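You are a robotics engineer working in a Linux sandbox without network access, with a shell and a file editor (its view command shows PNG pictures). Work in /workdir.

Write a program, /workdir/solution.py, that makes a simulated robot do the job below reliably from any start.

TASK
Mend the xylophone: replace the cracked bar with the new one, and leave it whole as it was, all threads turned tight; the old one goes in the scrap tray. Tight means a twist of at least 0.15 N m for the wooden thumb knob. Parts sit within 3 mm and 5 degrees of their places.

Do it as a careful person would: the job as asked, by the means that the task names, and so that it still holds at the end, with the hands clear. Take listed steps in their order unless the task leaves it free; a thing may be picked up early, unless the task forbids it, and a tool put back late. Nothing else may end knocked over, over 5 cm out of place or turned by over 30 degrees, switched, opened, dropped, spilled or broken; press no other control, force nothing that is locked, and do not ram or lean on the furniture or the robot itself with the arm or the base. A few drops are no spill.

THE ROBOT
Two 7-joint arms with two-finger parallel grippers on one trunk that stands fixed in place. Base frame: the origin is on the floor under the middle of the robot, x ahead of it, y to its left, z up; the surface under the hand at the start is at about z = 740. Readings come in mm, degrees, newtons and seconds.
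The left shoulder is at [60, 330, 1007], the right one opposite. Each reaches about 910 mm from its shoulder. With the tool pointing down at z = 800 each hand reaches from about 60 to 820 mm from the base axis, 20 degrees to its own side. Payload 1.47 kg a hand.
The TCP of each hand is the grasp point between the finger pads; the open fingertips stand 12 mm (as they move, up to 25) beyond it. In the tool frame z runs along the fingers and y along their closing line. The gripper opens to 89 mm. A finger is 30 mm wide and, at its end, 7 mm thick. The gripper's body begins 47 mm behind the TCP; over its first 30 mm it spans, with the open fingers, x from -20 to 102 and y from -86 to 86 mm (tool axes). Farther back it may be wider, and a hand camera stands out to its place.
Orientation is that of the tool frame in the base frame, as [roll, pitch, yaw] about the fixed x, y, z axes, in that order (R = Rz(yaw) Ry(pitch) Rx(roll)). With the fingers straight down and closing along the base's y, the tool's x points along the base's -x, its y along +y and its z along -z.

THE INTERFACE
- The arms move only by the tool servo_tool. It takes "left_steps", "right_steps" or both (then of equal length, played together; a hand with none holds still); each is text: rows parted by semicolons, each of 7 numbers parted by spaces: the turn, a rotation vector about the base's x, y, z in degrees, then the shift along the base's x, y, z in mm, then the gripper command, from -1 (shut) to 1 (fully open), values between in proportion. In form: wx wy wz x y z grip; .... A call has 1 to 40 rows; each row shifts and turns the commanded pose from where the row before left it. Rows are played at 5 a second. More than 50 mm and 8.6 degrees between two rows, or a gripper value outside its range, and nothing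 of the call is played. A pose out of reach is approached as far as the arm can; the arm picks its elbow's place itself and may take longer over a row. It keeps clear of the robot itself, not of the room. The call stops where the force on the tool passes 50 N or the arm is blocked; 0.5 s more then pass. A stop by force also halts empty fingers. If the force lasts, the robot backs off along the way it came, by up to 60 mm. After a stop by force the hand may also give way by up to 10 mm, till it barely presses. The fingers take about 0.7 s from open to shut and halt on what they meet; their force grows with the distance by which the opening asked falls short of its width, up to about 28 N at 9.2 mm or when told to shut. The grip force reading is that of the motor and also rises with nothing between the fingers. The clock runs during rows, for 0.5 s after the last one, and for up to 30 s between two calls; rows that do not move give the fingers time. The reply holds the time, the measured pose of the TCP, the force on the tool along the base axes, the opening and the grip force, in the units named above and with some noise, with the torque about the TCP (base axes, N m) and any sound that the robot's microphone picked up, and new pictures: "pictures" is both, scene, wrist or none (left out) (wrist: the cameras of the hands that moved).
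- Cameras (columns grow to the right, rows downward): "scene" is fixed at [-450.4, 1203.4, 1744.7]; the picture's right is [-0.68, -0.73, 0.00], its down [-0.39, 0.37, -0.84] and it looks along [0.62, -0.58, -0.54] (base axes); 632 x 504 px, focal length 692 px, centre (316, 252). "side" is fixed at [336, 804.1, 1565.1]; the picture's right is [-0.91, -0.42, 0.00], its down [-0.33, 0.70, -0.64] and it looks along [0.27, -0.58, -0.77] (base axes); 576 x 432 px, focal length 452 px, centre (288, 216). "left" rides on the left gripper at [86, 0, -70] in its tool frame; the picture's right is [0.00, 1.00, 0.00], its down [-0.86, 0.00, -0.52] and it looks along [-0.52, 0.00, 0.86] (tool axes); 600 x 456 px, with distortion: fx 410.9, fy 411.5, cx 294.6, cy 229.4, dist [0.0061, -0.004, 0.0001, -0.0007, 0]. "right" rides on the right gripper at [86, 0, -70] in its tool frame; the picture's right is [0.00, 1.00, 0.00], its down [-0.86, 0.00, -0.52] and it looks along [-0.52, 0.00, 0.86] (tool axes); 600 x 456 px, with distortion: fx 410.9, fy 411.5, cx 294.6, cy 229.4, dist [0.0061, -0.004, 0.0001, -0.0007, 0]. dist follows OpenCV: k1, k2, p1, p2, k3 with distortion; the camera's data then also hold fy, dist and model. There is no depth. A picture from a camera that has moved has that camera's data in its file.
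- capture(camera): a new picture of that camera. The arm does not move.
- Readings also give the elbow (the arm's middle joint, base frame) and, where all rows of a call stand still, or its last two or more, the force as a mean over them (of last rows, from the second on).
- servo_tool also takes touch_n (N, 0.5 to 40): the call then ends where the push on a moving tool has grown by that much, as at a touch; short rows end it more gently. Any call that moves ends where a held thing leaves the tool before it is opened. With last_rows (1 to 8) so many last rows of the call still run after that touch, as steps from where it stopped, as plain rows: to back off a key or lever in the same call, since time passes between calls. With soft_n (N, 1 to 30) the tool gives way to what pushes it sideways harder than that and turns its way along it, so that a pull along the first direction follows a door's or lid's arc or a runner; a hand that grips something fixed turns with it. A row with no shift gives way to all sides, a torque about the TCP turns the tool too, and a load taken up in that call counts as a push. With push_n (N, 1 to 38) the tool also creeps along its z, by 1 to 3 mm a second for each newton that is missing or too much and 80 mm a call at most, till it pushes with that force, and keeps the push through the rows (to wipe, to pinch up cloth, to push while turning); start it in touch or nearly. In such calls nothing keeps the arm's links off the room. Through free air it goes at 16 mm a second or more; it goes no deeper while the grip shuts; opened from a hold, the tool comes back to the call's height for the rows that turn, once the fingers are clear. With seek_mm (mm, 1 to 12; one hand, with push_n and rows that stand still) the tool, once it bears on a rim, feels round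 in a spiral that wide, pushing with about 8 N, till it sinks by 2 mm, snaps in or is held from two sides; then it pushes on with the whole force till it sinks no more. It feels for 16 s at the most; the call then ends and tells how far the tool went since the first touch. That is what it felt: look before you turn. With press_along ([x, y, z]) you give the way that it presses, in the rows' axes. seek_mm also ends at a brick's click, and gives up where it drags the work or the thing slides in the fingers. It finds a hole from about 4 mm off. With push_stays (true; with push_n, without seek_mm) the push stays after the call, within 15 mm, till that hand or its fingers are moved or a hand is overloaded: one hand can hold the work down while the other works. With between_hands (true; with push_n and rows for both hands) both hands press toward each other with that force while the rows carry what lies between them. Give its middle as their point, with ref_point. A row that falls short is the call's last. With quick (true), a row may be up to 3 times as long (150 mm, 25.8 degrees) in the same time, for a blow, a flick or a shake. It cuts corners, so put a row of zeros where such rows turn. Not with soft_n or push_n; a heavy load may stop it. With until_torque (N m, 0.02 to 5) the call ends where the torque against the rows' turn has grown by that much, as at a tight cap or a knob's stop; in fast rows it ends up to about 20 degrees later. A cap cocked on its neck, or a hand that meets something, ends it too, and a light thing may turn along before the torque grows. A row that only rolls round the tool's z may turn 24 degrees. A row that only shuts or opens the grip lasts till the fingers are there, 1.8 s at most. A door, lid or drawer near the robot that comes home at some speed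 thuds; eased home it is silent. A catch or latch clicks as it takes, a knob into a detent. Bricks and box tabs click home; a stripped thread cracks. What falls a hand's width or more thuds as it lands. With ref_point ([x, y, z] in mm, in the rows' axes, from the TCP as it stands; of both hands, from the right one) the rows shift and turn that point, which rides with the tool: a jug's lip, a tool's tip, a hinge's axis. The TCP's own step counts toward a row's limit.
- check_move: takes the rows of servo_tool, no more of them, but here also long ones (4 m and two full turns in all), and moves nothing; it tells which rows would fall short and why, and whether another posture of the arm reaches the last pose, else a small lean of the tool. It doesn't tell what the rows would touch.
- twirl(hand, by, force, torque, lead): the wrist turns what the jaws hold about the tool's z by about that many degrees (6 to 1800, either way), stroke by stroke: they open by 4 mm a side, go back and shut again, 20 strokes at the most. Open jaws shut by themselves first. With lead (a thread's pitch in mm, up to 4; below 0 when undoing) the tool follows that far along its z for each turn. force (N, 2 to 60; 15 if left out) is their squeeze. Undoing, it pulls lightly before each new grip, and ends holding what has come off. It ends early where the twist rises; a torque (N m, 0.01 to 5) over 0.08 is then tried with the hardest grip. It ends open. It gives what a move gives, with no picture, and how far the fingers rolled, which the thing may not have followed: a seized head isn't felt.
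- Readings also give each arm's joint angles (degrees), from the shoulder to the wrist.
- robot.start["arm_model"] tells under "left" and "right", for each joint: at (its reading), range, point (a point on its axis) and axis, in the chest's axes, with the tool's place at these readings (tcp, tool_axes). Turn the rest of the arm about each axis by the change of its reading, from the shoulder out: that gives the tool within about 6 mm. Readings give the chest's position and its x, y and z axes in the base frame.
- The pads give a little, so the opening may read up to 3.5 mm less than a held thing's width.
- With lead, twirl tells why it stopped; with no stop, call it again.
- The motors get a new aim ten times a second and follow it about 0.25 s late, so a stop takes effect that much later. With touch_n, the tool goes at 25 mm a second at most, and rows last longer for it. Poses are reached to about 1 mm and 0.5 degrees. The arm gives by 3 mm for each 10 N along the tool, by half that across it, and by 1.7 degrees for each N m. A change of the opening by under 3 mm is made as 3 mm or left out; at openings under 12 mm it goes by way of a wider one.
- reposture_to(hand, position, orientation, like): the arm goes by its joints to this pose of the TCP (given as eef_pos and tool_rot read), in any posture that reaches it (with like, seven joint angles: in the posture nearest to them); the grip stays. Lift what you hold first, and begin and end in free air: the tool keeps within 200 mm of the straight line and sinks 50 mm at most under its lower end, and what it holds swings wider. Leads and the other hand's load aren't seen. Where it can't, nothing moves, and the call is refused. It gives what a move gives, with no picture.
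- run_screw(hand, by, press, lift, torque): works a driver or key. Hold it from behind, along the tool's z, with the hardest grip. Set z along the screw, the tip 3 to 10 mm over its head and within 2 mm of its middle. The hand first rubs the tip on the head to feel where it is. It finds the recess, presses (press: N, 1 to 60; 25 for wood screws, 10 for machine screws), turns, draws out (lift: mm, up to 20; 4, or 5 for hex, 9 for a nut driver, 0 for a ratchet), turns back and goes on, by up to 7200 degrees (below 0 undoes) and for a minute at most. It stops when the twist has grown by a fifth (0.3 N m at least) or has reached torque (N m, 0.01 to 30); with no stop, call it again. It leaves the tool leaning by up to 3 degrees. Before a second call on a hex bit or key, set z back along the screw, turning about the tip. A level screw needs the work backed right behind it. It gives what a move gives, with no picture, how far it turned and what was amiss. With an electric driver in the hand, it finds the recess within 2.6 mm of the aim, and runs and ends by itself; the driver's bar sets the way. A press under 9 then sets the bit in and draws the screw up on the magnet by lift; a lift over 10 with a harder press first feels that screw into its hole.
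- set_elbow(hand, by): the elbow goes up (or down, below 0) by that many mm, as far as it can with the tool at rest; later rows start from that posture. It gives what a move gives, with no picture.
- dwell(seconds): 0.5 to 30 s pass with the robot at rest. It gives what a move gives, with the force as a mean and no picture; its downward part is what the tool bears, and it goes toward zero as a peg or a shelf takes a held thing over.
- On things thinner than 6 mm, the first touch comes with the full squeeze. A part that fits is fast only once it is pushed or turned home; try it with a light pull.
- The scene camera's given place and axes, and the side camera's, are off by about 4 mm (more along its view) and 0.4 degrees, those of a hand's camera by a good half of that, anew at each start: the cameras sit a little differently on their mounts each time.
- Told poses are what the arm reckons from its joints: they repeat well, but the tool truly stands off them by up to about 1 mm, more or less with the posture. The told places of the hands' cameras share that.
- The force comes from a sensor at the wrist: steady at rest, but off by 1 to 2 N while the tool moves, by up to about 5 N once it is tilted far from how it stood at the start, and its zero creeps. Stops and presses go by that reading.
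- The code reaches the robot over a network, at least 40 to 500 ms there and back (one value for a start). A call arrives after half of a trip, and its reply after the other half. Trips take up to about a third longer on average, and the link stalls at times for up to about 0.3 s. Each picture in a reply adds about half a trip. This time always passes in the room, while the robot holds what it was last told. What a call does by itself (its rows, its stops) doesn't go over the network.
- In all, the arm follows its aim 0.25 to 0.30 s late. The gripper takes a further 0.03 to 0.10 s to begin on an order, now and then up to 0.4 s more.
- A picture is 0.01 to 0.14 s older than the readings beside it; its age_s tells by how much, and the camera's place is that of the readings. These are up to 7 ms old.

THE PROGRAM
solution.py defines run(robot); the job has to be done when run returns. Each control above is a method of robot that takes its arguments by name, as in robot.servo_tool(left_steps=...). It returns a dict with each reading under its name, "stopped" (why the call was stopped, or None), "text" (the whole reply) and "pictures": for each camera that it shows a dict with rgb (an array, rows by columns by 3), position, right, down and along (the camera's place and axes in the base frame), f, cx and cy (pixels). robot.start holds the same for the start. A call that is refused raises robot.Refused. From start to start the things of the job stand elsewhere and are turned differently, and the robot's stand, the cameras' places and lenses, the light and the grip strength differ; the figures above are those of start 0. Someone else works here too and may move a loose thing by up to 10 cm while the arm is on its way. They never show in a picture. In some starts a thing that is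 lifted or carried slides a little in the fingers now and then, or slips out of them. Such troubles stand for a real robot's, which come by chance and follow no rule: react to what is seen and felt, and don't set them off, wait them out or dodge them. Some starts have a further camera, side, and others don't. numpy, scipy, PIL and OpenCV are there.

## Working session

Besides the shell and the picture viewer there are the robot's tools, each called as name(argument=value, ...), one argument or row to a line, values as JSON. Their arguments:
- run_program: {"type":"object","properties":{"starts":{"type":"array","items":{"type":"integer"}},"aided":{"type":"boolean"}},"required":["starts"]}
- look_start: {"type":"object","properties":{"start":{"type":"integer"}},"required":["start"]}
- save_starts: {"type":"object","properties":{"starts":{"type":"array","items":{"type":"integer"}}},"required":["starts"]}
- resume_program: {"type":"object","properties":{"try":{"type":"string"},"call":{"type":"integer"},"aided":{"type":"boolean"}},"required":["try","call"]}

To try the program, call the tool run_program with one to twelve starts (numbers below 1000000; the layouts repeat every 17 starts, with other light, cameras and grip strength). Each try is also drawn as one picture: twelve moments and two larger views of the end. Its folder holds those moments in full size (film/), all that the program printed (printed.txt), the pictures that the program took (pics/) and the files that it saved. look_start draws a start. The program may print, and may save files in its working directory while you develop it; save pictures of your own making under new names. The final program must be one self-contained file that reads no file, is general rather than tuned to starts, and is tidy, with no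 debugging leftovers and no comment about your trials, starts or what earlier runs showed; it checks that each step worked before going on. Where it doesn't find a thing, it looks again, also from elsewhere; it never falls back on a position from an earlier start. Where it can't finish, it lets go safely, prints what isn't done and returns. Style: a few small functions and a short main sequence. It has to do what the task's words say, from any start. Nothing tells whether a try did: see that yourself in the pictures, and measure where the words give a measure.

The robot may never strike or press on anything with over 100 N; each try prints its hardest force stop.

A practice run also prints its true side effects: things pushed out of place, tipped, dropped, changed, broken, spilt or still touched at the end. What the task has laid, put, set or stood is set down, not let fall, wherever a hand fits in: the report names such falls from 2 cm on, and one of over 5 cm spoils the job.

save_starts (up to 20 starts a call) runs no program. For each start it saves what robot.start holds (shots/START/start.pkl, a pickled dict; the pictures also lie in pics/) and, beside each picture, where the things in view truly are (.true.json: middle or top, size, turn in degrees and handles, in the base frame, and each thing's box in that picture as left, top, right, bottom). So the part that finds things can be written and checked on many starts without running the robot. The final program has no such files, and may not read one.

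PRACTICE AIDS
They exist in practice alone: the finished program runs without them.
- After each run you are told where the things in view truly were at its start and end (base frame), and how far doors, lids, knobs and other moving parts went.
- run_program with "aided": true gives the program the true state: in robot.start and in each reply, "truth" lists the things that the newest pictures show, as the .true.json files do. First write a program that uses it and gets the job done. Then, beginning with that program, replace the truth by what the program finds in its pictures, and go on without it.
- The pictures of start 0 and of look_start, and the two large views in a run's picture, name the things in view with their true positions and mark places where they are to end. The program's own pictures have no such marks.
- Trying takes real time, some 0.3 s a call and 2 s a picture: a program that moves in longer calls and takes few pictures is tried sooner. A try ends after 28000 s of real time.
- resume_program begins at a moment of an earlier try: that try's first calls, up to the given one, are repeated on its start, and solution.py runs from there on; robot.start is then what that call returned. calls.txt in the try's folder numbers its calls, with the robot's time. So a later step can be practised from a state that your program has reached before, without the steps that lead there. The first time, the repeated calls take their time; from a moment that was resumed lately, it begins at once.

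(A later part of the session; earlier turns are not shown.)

run_program(
  starts=[400,401,402,403,404,405,406,407,408,409,410,411],
)

```text
start 400: the program ran to its end; ended at 754 s after 320 calls; force stops 0; side effects: none; picture: runs/060_start400/film.png
truly, at the start (base frame, mm): toy xylophone middle [641.0, 113.0, 765.0], turned -90.0 degrees; red bar middle [641.0, 221.0, 776.0], turned -90.0 degrees; orange bar middle [641.0, 167.0, 776.0], turned -90.0 degrees; yellow bar middle [641.0, 113.0, 776.0], turned -90.0 degrees; new bar middle [636.0, 413.0, 758.0], turned -62.0 degrees; blue bar middle [641.0, 5.0, 776.0], turned -90.0 degrees; wooden thumb knob middle [591.0, 221.0, 790.0], turned -90.0 degrees; wooden thumb knob middle [690.0, 221.0, 790.0], turned -90.0 degrees; wooden thumb knob middle [594.0, 167.0, 790.0], turned -90.0 degrees; wooden thumb knob middle [687.0, 167.0, 790.0], turned -90.0 degrees; wooden thumb knob middle [597.0, 113.0, 790.0], turned -90.0 degrees; wooden thumb knob middle [684.0, 113.0, 790.0], turned -90.0 degrees; wooden thumb knob middle [600.0, 59.0, 790.0], turned -90.0 degrees; wooden thumb knob middle [681.0, 59.0, 790.0], turned -90.0 degrees; wooden thumb knob middle [603.0, 5.0, 790.0], turned -90.0 degrees; wooden thumb knob middle [678.0, 5.0, 790.0], turned -90.0 degrees
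truly, at the end (base frame, mm): toy xylophone middle [639.0, 113.0, 765.0], turned -91.0 degrees; red bar middle [640.0, 221.0, 776.0], turned -91.0 degrees; orange bar middle [639.0, 167.0, 776.0], turned -91.0 degrees; yellow bar middle [639.0, 113.0, 776.0], turned -91.0 degrees; new bar middle [638.0, 60.0, 776.0], turned -91.0 degrees; blue bar middle [637.0, 5.0, 776.0], turned -91.0 degrees; wooden thumb knob middle [590.0, 222.0, 790.0], turned -91.0 degrees; wooden thumb knob middle [690.0, 220.0, 790.0], turned -91.0 degrees; wooden thumb knob middle [593.0, 168.0, 790.0], turned -91.0 degrees; wooden thumb knob middle [686.0, 166.0, 790.0], turned -91.0 degrees; wooden thumb knob middle [595.0, 114.0, 790.0], turned -91.0 degrees; wooden thumb knob middle [682.0, 112.0, 790.0], turned -91.0 degrees; wooden thumb knob middle [597.0, 60.0, 790.0], turned 153.0 degrees; wooden thumb knob middle [678.0, 58.0, 790.0], turned 171.0 degrees; wooden thumb knob middle [600.0, 6.0, 790.0], turned -91.0 degrees; wooden thumb knob middle [674.0, 5.0, 790.0], turned -91.0 degrees
The xylophone is mended.

start 401: the program ran to its end; ended at 660 s after 292 calls; force stops 0; side effects: none; picture: runs/060_start401/film.png
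truly, at the start (base frame, mm): toy xylophone middle [676.0, 78.0, 765.0], turned -90.0 degrees; red bar middle [676.0, 186.0, 776.0], turned -90.0 degrees; orange bar middle [676.0, 132.0, 776.0], turned -90.0 degrees; yellow bar middle [676.0, 78.0, 776.0], turned -90.0 degrees; new bar middle [679.0, 379.0, 758.0], turned -87.0 degrees; blue bar middle [676.0, -30.0, 776.0], turned -90.0 degrees; wooden thumb knob middle [626.0, 186.0, 790.0], turned -90.0 degrees; wooden thumb knob middle [726.0, 186.0, 790.0], turned -90.0 degrees; wooden thumb knob middle [629.0, 132.0, 790.0], turned -90.0 degrees; wooden thumb knob middle [723.0, 132.0, 790.0], turned -90.0 degrees; wooden thumb knob middle [632.0, 78.0, 790.0], turned -90.0 degrees; wooden thumb knob middle [719.0, 78.0, 790.0], turned -90.0 degrees; wooden thumb knob middle [636.0, 24.0, 790.0], turned -90.0 degrees; wooden thumb knob middle [716.0, 24.0, 790.0], turned -90.0 degrees; wooden thumb knob middle [639.0, -30.0, 790.0], turned -90.0 degrees; wooden thumb knob middle [713.0, -30.0, 790.0], turned -90.0 degrees
truly, at the end (base frame, mm): toy xylophone middle [675.0, 75.0, 765.0], turned -90.0 degrees; red bar middle [676.0, 183.0, 776.0], turned -90.0 degrees; orange bar middle [676.0, 129.0, 776.0], turned -90.0 degrees; yellow bar middle [675.0, 75.0, 776.0], turned -90.0 degrees; new bar middle [676.0, 21.0, 776.0], turned -90.0 degrees; blue bar middle [675.0, -33.0, 776.0], turned -90.0 degrees; wooden thumb knob middle [626.0, 183.0, 790.0], turned -90.0 degrees; wooden thumb knob middle [725.0, 183.0, 790.0], turned -90.0 degrees; wooden thumb knob middle [629.0, 129.0, 790.0], turned -90.0 degrees; wooden thumb knob middle [722.0, 129.0, 790.0], turned -90.0 degrees; wooden thumb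 knob middle [632.0, 75.0, 790.0], turned -90.0 degrees; wooden thumb knob middle [719.0, 75.0, 790.0], turned -90.0 degrees; wooden thumb knob middle [635.0, 21.0, 790.0], turned 148.0 degrees; wooden thumb knob middle [716.0, 21.0, 790.0], turned 156.0 degrees; wooden thumb knob middle [638.0, -33.0, 790.0], turned -90.0 degrees; wooden thumb knob middle [713.0, -33.0, 790.0], turned -90.0 degrees
The xylophone is mended.

start 402: the program ran to its end; ended at 688 s after 264 calls; force stops 0; side effects: none; picture: runs/060_start402/film.png
truly, at the start (base frame, mm): toy xylophone middle [535.0, 78.0, 765.0], turned -90.0 degrees; red bar middle [535.0, 186.0, 776.0], turned -90.0 degrees; orange bar middle [535.0, 132.0, 776.0], turned -90.0 degrees; yellow bar middle [535.0, 78.0, 776.0], turned -90.0 degrees; new bar middle [526.0, 366.0, 758.0], turned -82.0 degrees; blue bar middle [535.0, -30.0, 776.0], turned -90.0 degrees; wooden thumb knob middle [485.0, 186.0, 790.0], turned -90.0 degrees; wooden thumb knob middle [584.0, 186.0, 790.0], turned -90.0 degrees; wooden thumb knob middle [488.0, 132.0, 790.0], turned -90.0 degrees; wooden thumb knob middle [581.0, 132.0, 790.0], turned -90.0 degrees; wooden thumb knob middle [491.0, 78.0, 790.0], turned -90.0 degrees; wooden thumb knob middle [578.0, 78.0, 790.0], turned -90.0 degrees; wooden thumb knob middle [494.0, 24.0, 790.0], turned -90.0 degrees; wooden thumb knob middle [575.0, 24.0, 790.0], turned -90.0 degrees; wooden thumb knob middle [497.0, -30.0, 790.0], turned -90.0 degrees; wooden thumb knob middle [572.0, -30.0, 790.0], turned -90.0 degrees
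truly, at the end (base frame, mm): toy xylophone middle [534.0, 78.0, 765.0], turned -90.0 degrees; red bar middle [534.0, 186.0, 776.0], turned -90.0 degrees; orange bar middle [534.0, 132.0, 776.0], turned -90.0 degrees; yellow bar middle [534.0, 78.0, 776.0], turned -90.0 degrees; new bar middle [535.0, 24.0, 776.0], turned -90.0 degrees; blue bar middle [534.0, -30.0, 776.0], turned -90.0 degrees; wooden thumb knob middle [484.0, 186.0, 790.0], turned -90.0 degrees; wooden thumb knob middle [584.0, 186.0, 790.0], turned -90.0 degrees; wooden thumb knob middle [487.0, 132.0, 790.0], turned -90.0 degrees; wooden thumb knob middle [581.0, 132.0, 790.0], turned -90.0 degrees; wooden thumb knob middle [491.0, 78.0, 790.0], turned -90.0 degrees; wooden thumb knob middle [578.0, 78.0, 790.0], turned -90.0 degrees; wooden thumb knob middle [494.0, 24.0, 790.0], turned 159.0 degrees; wooden thumb knob middle [575.0, 24.0, 790.0], turned 145.0 degrees; wooden thumb knob middle [497.0, -30.0, 790.0], turned -90.0 degrees; wooden thumb knob middle [572.0, -30.0, 790.0], turned -90.0 degrees
The xylophone is mended.

start 403: the program ran to its end; ended at 594 s after 267 calls; force stops 0; side effects: none; picture: runs/060_start403/film.png
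truly, at the start (base frame, mm): toy xylophone middle [605.0, 148.0, 765.0], turned -90.0 degrees; red bar middle [605.0, 256.0, 776.0], turned -90.0 degrees; orange bar middle [605.0, 202.0, 776.0], turned -90.0 degrees; yellow bar middle [605.0, 148.0, 776.0], turned -90.0 degrees; new bar middle [610.0, 435.0, 758.0], turned -83.0 degrees; blue bar middle [605.0, 40.0, 776.0], turned -90.0 degrees; wooden thumb knob middle [556.0, 256.0, 790.0], turned -90.0 degrees; wooden thumb knob middle [655.0, 256.0, 790.0], turned -90.0 degrees; wooden thumb knob middle [559.0, 202.0, 790.0], turned -90.0 degrees; wooden thumb knob middle [652.0, 202.0, 790.0], turned -90.0 degrees; wooden thumb knob middle [562.0, 148.0, 790.0], turned -90.0 degrees; wooden thumb knob middle [649.0, 148.0, 790.0], turned -90.0 degrees; wooden thumb knob middle [565.0, 94.0, 790.0], turned -90.0 degrees; wooden thumb knob middle [646.0, 94.0, 790.0], turned -90.0 degrees; wooden thumb knob middle [568.0, 40.0, 790.0], turned -90.0 degrees; wooden thumb knob middle [643.0, 40.0, 790.0], turned -90.0 degrees
truly, at the end (base frame, mm): toy xylophone middle [606.0, 153.0, 765.0], turned -90.0 degrees; red bar middle [605.0, 261.0, 776.0], turned -90.0 degrees; orange bar middle [605.0, 207.0, 776.0], turned -90.0 degrees; yellow bar middle [606.0, 153.0, 776.0], turned -90.0 degrees; new bar middle [607.0, 100.0, 776.0], turned -90.0 degrees; blue bar middle [606.0, 45.0, 776.0], turned -90.0 degrees; wooden thumb knob middle [555.0, 261.0, 790.0], turned -90.0 degrees; wooden thumb knob middle [655.0, 262.0, 790.0], turned -90.0 degrees; wooden thumb knob middle [559.0, 207.0, 790.0], turned -90.0 degrees; wooden thumb knob middle [652.0, 208.0, 790.0], turned -90.0 degrees; wooden thumb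 knob middle [562.0, 153.0, 790.0], turned -90.0 degrees; wooden thumb knob middle [649.0, 154.0, 790.0], turned -90.0 degrees; wooden thumb knob middle [565.0, 99.0, 790.0], turned 148.0 degrees; wooden thumb knob middle [646.0, 100.0, 790.0], turned 167.0 degrees; wooden thumb knob middle [569.0, 45.0, 790.0], turned -90.0 degrees; wooden thumb knob middle [643.0, 46.0, 790.0], turned -90.0 degrees
The xylophone is mended.

start 404: the program ran to its end; ended at 719 s after 287 calls; force stops 0; side effects: none; picture: runs/060_start404/film.png
truly, at the start (base frame, mm): toy xylophone middle [711.0, 184.0, 765.0], turned -90.0 degrees; red bar middle [711.0, 292.0, 776.0], turned -90.0 degrees; orange bar middle [711.0, 238.0, 776.0], turned -90.0 degrees; yellow bar middle [711.0, 184.0, 776.0], turned -90.0 degrees; new bar middle [710.0, 469.0, 758.0], turned -100.0 degrees; blue bar middle [711.0, 76.0, 776.0], turned -90.0 degrees; wooden thumb knob middle [662.0, 292.0, 790.0], turned -90.0 degrees; wooden thumb knob middle [761.0, 292.0, 790.0], turned -90.0 degrees; wooden thumb knob middle [665.0, 238.0, 790.0], turned -90.0 degrees; wooden thumb knob middle [758.0, 238.0, 790.0], turned -90.0 degrees; wooden thumb knob middle [668.0, 184.0, 790.0], turned -90.0 degrees; wooden thumb knob middle [755.0, 184.0, 790.0], turned -90.0 degrees; wooden thumb knob middle [671.0, 130.0, 790.0], turned -90.0 degrees; wooden thumb knob middle [752.0, 130.0, 790.0], turned -90.0 degrees; wooden thumb knob middle [674.0, 76.0, 790.0], turned -90.0 degrees; wooden thumb knob middle [749.0, 76.0, 790.0], turned -90.0 degrees
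truly, at the end (base frame, mm): toy xylophone middle [710.0, 194.0, 765.0], turned -90.0 degrees; red bar middle [710.0, 302.0, 776.0], turned -90.0 degrees; orange bar middle [710.0, 248.0, 776.0], turned -90.0 degrees; yellow bar middle [710.0, 194.0, 776.0], turned -90.0 degrees; new bar middle [711.0, 140.0, 776.0], turned -90.0 degrees; blue bar middle [710.0, 85.0, 776.0], turned -90.0 degrees; wooden thumb knob middle [661.0, 302.0, 790.0], turned -90.0 degrees; wooden thumb knob middle [760.0, 301.0, 790.0], turned -90.0 degrees; wooden thumb knob middle [664.0, 248.0, 790.0], turned -90.0 degrees; wooden thumb knob middle [757.0, 247.0, 790.0], turned -90.0 degrees; wooden thumb knob middle [667.0, 194.0, 790.0], turned -90.0 degrees; wooden thumb knob middle [754.0, 193.0, 790.0], turned -90.0 degrees; wooden thumb knob middle [670.0, 140.0, 790.0], turned 175.0 degrees; wooden thumb knob middle [751.0, 139.0, 790.0], turned 175.0 degrees; wooden thumb knob middle [673.0, 86.0, 790.0], turned -90.0 degrees; wooden thumb knob middle [748.0, 85.0, 790.0], turned -90.0 degrees
The xylophone is mended.

start 405: the program ran to its end; ended at 621 s after 271 calls; force stops 0; side effects: none; picture: runs/060_start405/film.png
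truly, at the start (base frame, mm): toy xylophone middle [535.0, 78.0, 765.0], turned -90.0 degrees; red bar middle [535.0, 186.0, 776.0], turned -90.0 degrees; orange bar middle [535.0, 132.0, 776.0], turned -90.0 degrees; yellow bar middle [535.0, 78.0, 776.0], turned -90.0 degrees; new bar middle [531.0, 380.0, 758.0], turned -74.0 degrees; blue bar middle [535.0, -30.0, 776.0], turned -90.0 degrees; wooden thumb knob middle [485.0, 186.0, 790.0], turned -90.0 degrees; wooden thumb knob middle [584.0, 186.0, 790.0], turned -90.0 degrees; wooden thumb knob middle [488.0, 132.0, 790.0], turned -90.0 degrees; wooden thumb knob middle [581.0, 132.0, 790.0], turned -90.0 degrees; wooden thumb knob middle [491.0, 78.0, 790.0], turned -90.0 degrees; wooden thumb knob middle [578.0, 78.0, 790.0], turned -90.0 degrees; wooden thumb knob middle [494.0, 24.0, 790.0], turned -90.0 degrees; wooden thumb knob middle [575.0, 24.0, 790.0], turned -90.0 degrees; wooden thumb knob middle [497.0, -30.0, 790.0], turned -90.0 degrees; wooden thumb knob middle [572.0, -30.0, 790.0], turned -90.0 degrees
truly, at the end (base frame, mm): toy xylophone middle [536.0, 78.0, 765.0], turned -89.0 degrees; red bar middle [536.0, 186.0, 776.0], turned -89.0 degrees; orange bar middle [536.0, 132.0, 776.0], turned -89.0 degrees; yellow bar middle [536.0, 78.0, 776.0], turned -89.0 degrees; new bar middle [537.0, 24.0, 776.0], turned -90.0 degrees; blue bar middle [537.0, -30.0, 776.0], turned -89.0 degrees; wooden thumb knob middle [486.0, 185.0, 790.0], turned -89.0 degrees; wooden thumb knob middle [585.0, 186.0, 790.0], turned -89.0 degrees; wooden thumb knob middle [489.0, 131.0, 790.0], turned -89.0 degrees; wooden thumb knob middle [583.0, 132.0, 790.0], turned -89.0 degrees; wooden thumb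 knob middle [493.0, 77.0, 790.0], turned -89.0 degrees; wooden thumb knob middle [580.0, 78.0, 790.0], turned -89.0 degrees; wooden thumb knob middle [497.0, 23.0, 790.0], turned 165.0 degrees; wooden thumb knob middle [577.0, 24.0, 790.0], turned 145.0 degrees; wooden thumb knob middle [500.0, -31.0, 790.0], turned -89.0 degrees; wooden thumb knob middle [575.0, -30.0, 790.0], turned -89.0 degrees
The xylophone is mended.

start 406: the program ran to its end; ended at 656 s after 298 calls; force stops 0; side effects: none; picture: runs/060_start406/film.png
truly, at the start (base frame, mm): toy xylophone middle [641.0, 43.0, 765.0], turned -90.0 degrees; red bar middle [641.0, 151.0, 776.0], turned -90.0 degrees; orange bar middle [641.0, 97.0, 776.0], turned -90.0 degrees; yellow bar middle [641.0, 43.0, 776.0], turned -90.0 degrees; new bar middle [626.0, 341.0, 758.0], turned -106.0 degrees; blue bar middle [641.0, -65.0, 776.0], turned -90.0 degrees; wooden thumb knob middle [591.0, 151.0, 790.0], turned -90.0 degrees; wooden thumb knob middle [690.0, 151.0, 790.0], turned -90.0 degrees; wooden thumb knob middle [594.0, 97.0, 790.0], turned -90.0 degrees; wooden thumb knob middle [687.0, 97.0, 790.0], turned -90.0 degrees; wooden thumb knob middle [597.0, 43.0, 790.0], turned -90.0 degrees; wooden thumb knob middle [684.0, 43.0, 790.0], turned -90.0 degrees; wooden thumb knob middle [600.0, -11.0, 790.0], turned -90.0 degrees; wooden thumb knob middle [681.0, -11.0, 790.0], turned -90.0 degrees; wooden thumb knob middle [603.0, -65.0, 790.0], turned -90.0 degrees; wooden thumb knob middle [678.0, -65.0, 790.0], turned -90.0 degrees
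truly, at the end (base frame, mm): toy xylophone middle [636.0, 51.0, 765.0], turned -91.0 degrees; red bar middle [639.0, 159.0, 776.0], turned -91.0 degrees; orange bar middle [638.0, 105.0, 776.0], turned -91.0 degrees; yellow bar middle [636.0, 51.0, 776.0], turned -91.0 degrees; new bar middle [636.0, -3.0, 776.0], turned -91.0 degrees; blue bar middle [634.0, -57.0, 776.0], turned -91.0 degrees; wooden thumb knob middle [589.0, 160.0, 790.0], turned -91.0 degrees; wooden thumb knob middle [688.0, 158.0, 790.0], turned -91.0 degrees; wooden thumb knob middle [591.0, 106.0, 790.0], turned -91.0 degrees; wooden thumb knob middle [684.0, 104.0, 790.0], turned -91.0 degrees; wooden thumb knob middle [593.0, 52.0, 790.0], turned -91.0 degrees; wooden thumb knob middle [680.0, 50.0, 790.0], turned -91.0 degrees; wooden thumb knob middle [595.0, -2.0, 790.0], turned 137.0 degrees; wooden thumb knob middle [676.0, -4.0, 790.0], turned 139.0 degrees; wooden thumb knob middle [597.0, -56.0, 790.0], turned -91.0 degrees; wooden thumb knob middle [671.0, -58.0, 790.0], turned -91.0 degrees
The xylophone is mended.

start 407: the program ran to its end; ended at 624 s after 277 calls; force stops 0; side effects: none; picture: runs/060_start407/film.png
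truly, at the start (base frame, mm): toy xylophone middle [641.0, 113.0, 765.0], turned -90.0 degrees; red bar middle [641.0, 221.0, 776.0], turned -90.0 degrees; orange bar middle [641.0, 167.0, 776.0], turned -90.0 degrees; yellow bar middle [641.0, 113.0, 776.0], turned -90.0 degrees; new bar middle [621.0, 404.0, 758.0], turned -85.0 degrees; blue bar middle [641.0, 5.0, 776.0], turned -90.0 degrees; wooden thumb knob middle [591.0, 221.0, 790.0], turned -90.0 degrees; wooden thumb knob middle [690.0, 221.0, 790.0], turned -90.0 degrees; wooden thumb knob middle [594.0, 167.0, 790.0], turned -90.0 degrees; wooden thumb knob middle [687.0, 167.0, 790.0], turned -90.0 degrees; wooden thumb knob middle [597.0, 113.0, 790.0], turned -90.0 degrees; wooden thumb knob middle [684.0, 113.0, 790.0], turned -90.0 degrees; wooden thumb knob middle [600.0, 59.0, 790.0], turned -90.0 degrees; wooden thumb knob middle [681.0, 59.0, 790.0], turned -90.0 degrees; wooden thumb knob middle [603.0, 5.0, 790.0], turned -90.0 degrees; wooden thumb knob middle [678.0, 5.0, 790.0], turned -90.0 degrees
truly, at the end (base frame, mm): toy xylophone middle [640.0, 113.0, 765.0], turned -90.0 degrees; red bar middle [639.0, 221.0, 776.0], turned -90.0 degrees; orange bar middle [639.0, 167.0, 776.0], turned -90.0 degrees; yellow bar middle [640.0, 113.0, 776.0], turned -90.0 degrees; new bar middle [640.0, 60.0, 776.0], turned -90.0 degrees; blue bar middle [640.0, 5.0, 776.0], turned -90.0 degrees; wooden thumb knob middle [590.0, 221.0, 790.0], turned -90.0 degrees; wooden thumb knob middle [689.0, 221.0, 790.0], turned -90.0 degrees; wooden thumb knob middle [593.0, 167.0, 790.0], turned -90.0 degrees; wooden thumb knob middle [686.0, 167.0, 790.0], turned -90.0 degrees; wooden thumb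 knob middle [596.0, 113.0, 790.0], turned -90.0 degrees; wooden thumb knob middle [683.0, 113.0, 790.0], turned -90.0 degrees; wooden thumb knob middle [599.0, 59.0, 790.0], turned 152.0 degrees; wooden thumb knob middle [680.0, 59.0, 790.0], turned 163.0 degrees; wooden thumb knob middle [603.0, 5.0, 790.0], turned -90.0 degrees; wooden thumb knob middle [677.0, 5.0, 790.0], turned -90.0 degrees
The xylophone is mended.

start 408: the program ran to its end; ended at 615 s after 265 calls; force stops 0; side effects: none; picture: runs/060_start408/film.png
truly, at the start (base frame, mm): toy xylophone middle [641.0, 255.0, 765.0], turned -90.0 degrees; red bar middle [641.0, 363.0, 776.0], turned -90.0 degrees; orange bar middle [641.0, 309.0, 776.0], turned -90.0 degrees; yellow bar middle [641.0, 255.0, 776.0], turned -90.0 degrees; new bar middle [647.0, 557.0, 758.0], turned -98.0 degrees; blue bar middle [641.0, 147.0, 776.0], turned -90.0 degrees; wooden thumb knob middle [591.0, 363.0, 790.0], turned -90.0 degrees; wooden thumb knob middle [690.0, 363.0, 790.0], turned -90.0 degrees; wooden thumb knob middle [594.0, 309.0, 790.0], turned -90.0 degrees; wooden thumb knob middle [687.0, 309.0, 790.0], turned -90.0 degrees; wooden thumb knob middle [597.0, 255.0, 790.0], turned -90.0 degrees; wooden thumb knob middle [684.0, 255.0, 790.0], turned -90.0 degrees; wooden thumb knob middle [600.0, 201.0, 790.0], turned -90.0 degrees; wooden thumb knob middle [681.0, 201.0, 790.0], turned -90.0 degrees; wooden thumb knob middle [603.0, 147.0, 790.0], turned -90.0 degrees; wooden thumb knob middle [678.0, 147.0, 790.0], turned -90.0 degrees
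truly, at the end (base frame, mm): toy xylophone middle [639.0, 252.0, 765.0], turned -91.0 degrees; red bar middle [641.0, 360.0, 776.0], turned -91.0 degrees; orange bar middle [640.0, 306.0, 776.0], turned -91.0 degrees; yellow bar middle [639.0, 252.0, 776.0], turned -91.0 degrees; new bar middle [638.0, 198.0, 776.0], turned -91.0 degrees; blue bar middle [636.0, 144.0, 776.0], turned -91.0 degrees; wooden thumb knob middle [591.0, 361.0, 790.0], turned -91.0 degrees; wooden thumb knob middle [690.0, 359.0, 790.0], turned -91.0 degrees; wooden thumb knob middle [593.0, 307.0, 790.0], turned -91.0 degrees; wooden thumb knob middle [686.0, 305.0, 790.0], turned -91.0 degrees; wooden thumb knob middle [595.0, 253.0, 790.0], turned -91.0 degrees; wooden thumb knob middle [682.0, 251.0, 790.0], turned -91.0 degrees; wooden thumb knob middle [597.0, 199.0, 790.0], turned -163.0 degrees; wooden thumb knob middle [678.0, 198.0, 790.0], turned 174.0 degrees; wooden thumb knob middle [599.0, 145.0, 790.0], turned -91.0 degrees; wooden thumb knob middle [674.0, 144.0, 790.0], turned -91.0 degrees
The xylophone is mended.

start 409: the program ran to its end; ended at 647 s after 301 calls; force stops 0; side effects: none; picture: runs/060_start409/film.png
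truly, at the start (base frame, mm): toy xylophone middle [676.0, 78.0, 765.0], turned -90.0 degrees; red bar middle [676.0, 186.0, 776.0], turned -90.0 degrees; orange bar middle [676.0, 132.0, 776.0], turned -90.0 degrees; yellow bar middle [676.0, 78.0, 776.0], turned -90.0 degrees; new bar middle [668.0, 365.0, 758.0], turned -100.0 degrees; blue bar middle [676.0, -30.0, 776.0], turned -90.0 degrees; wooden thumb knob middle [626.0, 186.0, 790.0], turned -90.0 degrees; wooden thumb knob middle [726.0, 186.0, 790.0], turned -90.0 degrees; wooden thumb knob middle [629.0, 132.0, 790.0], turned -90.0 degrees; wooden thumb knob middle [723.0, 132.0, 790.0], turned -90.0 degrees; wooden thumb knob middle [632.0, 78.0, 790.0], turned -90.0 degrees; wooden thumb knob middle [719.0, 78.0, 790.0], turned -90.0 degrees; wooden thumb knob middle [636.0, 24.0, 790.0], turned -90.0 degrees; wooden thumb knob middle [716.0, 24.0, 790.0], turned -90.0 degrees; wooden thumb knob middle [639.0, -30.0, 790.0], turned -90.0 degrees; wooden thumb knob middle [713.0, -30.0, 790.0], turned -90.0 degrees
truly, at the end (base frame, mm): toy xylophone middle [672.0, 79.0, 765.0], turned -90.0 degrees; red bar middle [673.0, 187.0, 776.0], turned -90.0 degrees; orange bar middle [673.0, 133.0, 776.0], turned -90.0 degrees; yellow bar middle [672.0, 79.0, 776.0], turned -90.0 degrees; new bar middle [672.0, 25.0, 776.0], turned -90.0 degrees; blue bar middle [672.0, -29.0, 776.0], turned -90.0 degrees; wooden thumb knob middle [623.0, 187.0, 790.0], turned -90.0 degrees; wooden thumb knob middle [723.0, 187.0, 790.0], turned -90.0 degrees; wooden thumb knob middle [626.0, 133.0, 790.0], turned -90.0 degrees; wooden thumb knob middle [719.0, 133.0, 790.0], turned -90.0 degrees; wooden thumb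 knob middle [629.0, 79.0, 790.0], turned -90.0 degrees; wooden thumb knob middle [716.0, 79.0, 790.0], turned -90.0 degrees; wooden thumb knob middle [632.0, 25.0, 790.0], turned 146.0 degrees; wooden thumb knob middle [713.0, 25.0, 790.0], turned 150.0 degrees; wooden thumb knob middle [635.0, -29.0, 790.0], turned -90.0 degrees; wooden thumb knob middle [709.0, -29.0, 790.0], turned -90.0 degrees
The xylophone is mended.

start 410: the program ran to its end; ended at 655 s after 289 calls; force stops 0; side effects: none; picture: runs/060_start410/film.png
truly, at the start (base frame, mm): toy xylophone middle [605.0, 7.0, 765.0], turned -90.0 degrees; red bar middle [605.0, 115.0, 776.0], turned -90.0 degrees; orange bar middle [605.0, 61.0, 776.0], turned -90.0 degrees; yellow bar middle [605.0, 7.0, 776.0], turned -90.0 degrees; new bar middle [602.0, 309.0, 758.0], turned -101.0 degrees; blue bar middle [605.0, -101.0, 776.0], turned -90.0 degrees; wooden thumb knob middle [555.0, 115.0, 790.0], turned -90.0 degrees; wooden thumb knob middle [655.0, 115.0, 790.0], turned -90.0 degrees; wooden thumb knob middle [559.0, 61.0, 790.0], turned -90.0 degrees; wooden thumb knob middle [652.0, 61.0, 790.0], turned -90.0 degrees; wooden thumb knob middle [562.0, 7.0, 790.0], turned -90.0 degrees; wooden thumb knob middle [649.0, 7.0, 790.0], turned -90.0 degrees; wooden thumb knob middle [565.0, -47.0, 790.0], turned -90.0 degrees; wooden thumb knob middle [646.0, -47.0, 790.0], turned -90.0 degrees; wooden thumb knob middle [568.0, -101.0, 790.0], turned -90.0 degrees; wooden thumb knob middle [643.0, -101.0, 790.0], turned -90.0 degrees
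truly, at the end (base frame, mm): toy xylophone middle [602.0, 7.0, 765.0], turned -91.0 degrees; red bar middle [604.0, 115.0, 776.0], turned -91.0 degrees; orange bar middle [603.0, 61.0, 776.0], turned -91.0 degrees; yellow bar middle [602.0, 7.0, 776.0], turned -91.0 degrees; new bar middle [602.0, -47.0, 776.0], turned -91.0 degrees; blue bar middle [601.0, -101.0, 776.0], turned -91.0 degrees; wooden thumb knob middle [554.0, 115.0, 790.0], turned -91.0 degrees; wooden thumb knob middle [653.0, 114.0, 790.0], turned -91.0 degrees; wooden thumb knob middle [556.0, 61.0, 790.0], turned -91.0 degrees; wooden thumb knob middle [650.0, 60.0, 790.0], turned -91.0 degrees; wooden thumb knob middle [559.0, 7.0, 790.0], turned -91.0 degrees; wooden thumb knob middle [646.0, 6.0, 790.0], turned -91.0 degrees; wooden thumb knob middle [562.0, -47.0, 790.0], turned 151.0 degrees; wooden thumb knob middle [642.0, -48.0, 790.0], turned 154.0 degrees; wooden thumb knob middle [564.0, -101.0, 790.0], turned -91.0 degrees; wooden thumb knob middle [639.0, -102.0, 790.0], turned -91.0 degrees
A part slipped out of the left hand.
The xylophone is mended.

start 411: the program ran to its end; ended at 623 s after 277 calls; force stops 0; side effects: none; picture: runs/060_start411/film.png
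truly, at the start (base frame, mm): toy xylophone middle [638.0, 117.0, 765.0], turned -98.0 degrees; red bar middle [652.0, 224.0, 776.0], turned -98.0 degrees; orange bar middle [645.0, 171.0, 776.0], turned -98.0 degrees; yellow bar middle [638.0, 117.0, 776.0], turned -98.0 degrees; new bar middle [640.0, 405.0, 758.0], turned -94.0 degrees; blue bar middle [623.0, 10.0, 776.0], turned -98.0 degrees; wooden thumb knob middle [603.0, 231.0, 790.0], turned -98.0 degrees; wooden thumb knob middle [701.0, 218.0, 790.0], turned -98.0 degrees; wooden thumb knob middle [599.0, 177.0, 790.0], turned -98.0 degrees; wooden thumb knob middle [691.0, 164.0, 790.0], turned -98.0 degrees; wooden thumb knob middle [594.0, 123.0, 790.0], turned -98.0 degrees; wooden thumb knob middle [681.0, 111.0, 790.0], turned -98.0 degrees; wooden thumb knob middle [590.0, 69.0, 790.0], turned -98.0 degrees; wooden thumb knob middle [670.0, 58.0, 790.0], turned -98.0 degrees; wooden thumb knob middle [586.0, 15.0, 790.0], turned -98.0 degrees; wooden thumb knob middle [660.0, 5.0, 790.0], turned -98.0 degrees
truly, at the end (base frame, mm): toy xylophone middle [639.0, 120.0, 765.0], turned -98.0 degrees; red bar middle [654.0, 227.0, 776.0], turned -98.0 degrees; orange bar middle [646.0, 173.0, 776.0], turned -98.0 degrees; yellow bar middle [639.0, 120.0, 776.0], turned -98.0 degrees; new bar middle [632.0, 66.0, 776.0], turned -98.0 degrees; blue bar middle [624.0, 13.0, 776.0], turned -98.0 degrees; wooden thumb knob middle [604.0, 233.0, 790.0], turned -98.0 degrees; wooden thumb knob middle [703.0, 220.0, 790.0], turned -98.0 degrees; wooden thumb knob middle [600.0, 180.0, 790.0], turned -98.0 degrees; wooden thumb knob middle [692.0, 167.0, 790.0], turned -98.0 degrees; wooden thumb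 knob middle [596.0, 126.0, 790.0], turned -98.0 degrees; wooden thumb knob middle [682.0, 114.0, 790.0], turned -98.0 degrees; wooden thumb knob middle [591.0, 72.0, 790.0], turned 151.0 degrees; wooden thumb knob middle [671.0, 61.0, 790.0], turned 160.0 degrees; wooden thumb knob middle [587.0, 18.0, 790.0], turned -98.0 degrees; wooden thumb knob middle [661.0, 8.0, 790.0], turned -98.0 degrees
The xylophone is mended.
```

```bash
cd /workdir && cmp solution.py dev/main_060.py && echo same && ls runs | tail -15 && ls runs/060_start400 runs/060_start400/film runs/060_start400/pics | head -120
```

```text
same
057_start302
058_start309
059_start314
060_start400
060_start401
060_start402
060_start403
060_start404
060_start405
060_start406
060_start407
060_start408
060_start409
060_start410
060_start411
runs/060_start400:
calls.txt
film
film.png
pics
printed.txt
solution.py

runs/060_start400/film:
00_0s.png
01_30s.png
02_70s.png
03_98s.png
04_128s.png
05_165s.png
06_239s.png
07_303s.png
08_378s.png
09_472s.png
10_650s.png
11_754s.png

runs/060_start400/pics:
000_left.json
000_left.png
000_right.json
000_right.png
000_scene.json
000_scene.png
000_side.json
000_side.png
007_left.json
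007_left.png
009_left.json
009_left.png
012_left.json
012_left.png
014_left.json
014_left.png
017_left.json
017_left.png
021_left.json
021_left.png
024_left.json
024_left.png
027_left.json
027_left.png
078_left.json
078_left.png
082_left.json
082_left.png
085_left.json
085_left.png
088_left.json
088_left.png
132_left.json
132_left.png
135_left.json
135_left.png
141_right.json
141_right.png
143_right.json
143_right.png
146_right.json
146_right.png
148_right.json
148_right.png
151_right.json
151_right.png
153_right.json
153_right.png
167_right.json
167_right.png
169_right.json
169_right.png
174_left.json
174_left.png
177_left.json
177_left.png
187_left.json
187_left.png
189_left.json
189_left.png
191_left.json
191_left.png
197_left.json
197_left.png
199_left.json
199_left.png
205_left.json
205_left.png
207_left.json
207_left.png
209_left.json
209_left.png
221_left.json
221_left.png
223_left.json
223_left.png
225_left.json
225_left.png
227_left.json
227_left.png
231_left.json
231_left.png
246_left.json
246_left.png
248_left.json
248_left.png
250_left.json
250_left.png
260_left.json
260_left.png
309_left.json
309_left.png
311_left.json
311_left.png
313_left.json
313_left.png
322_left.json
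```

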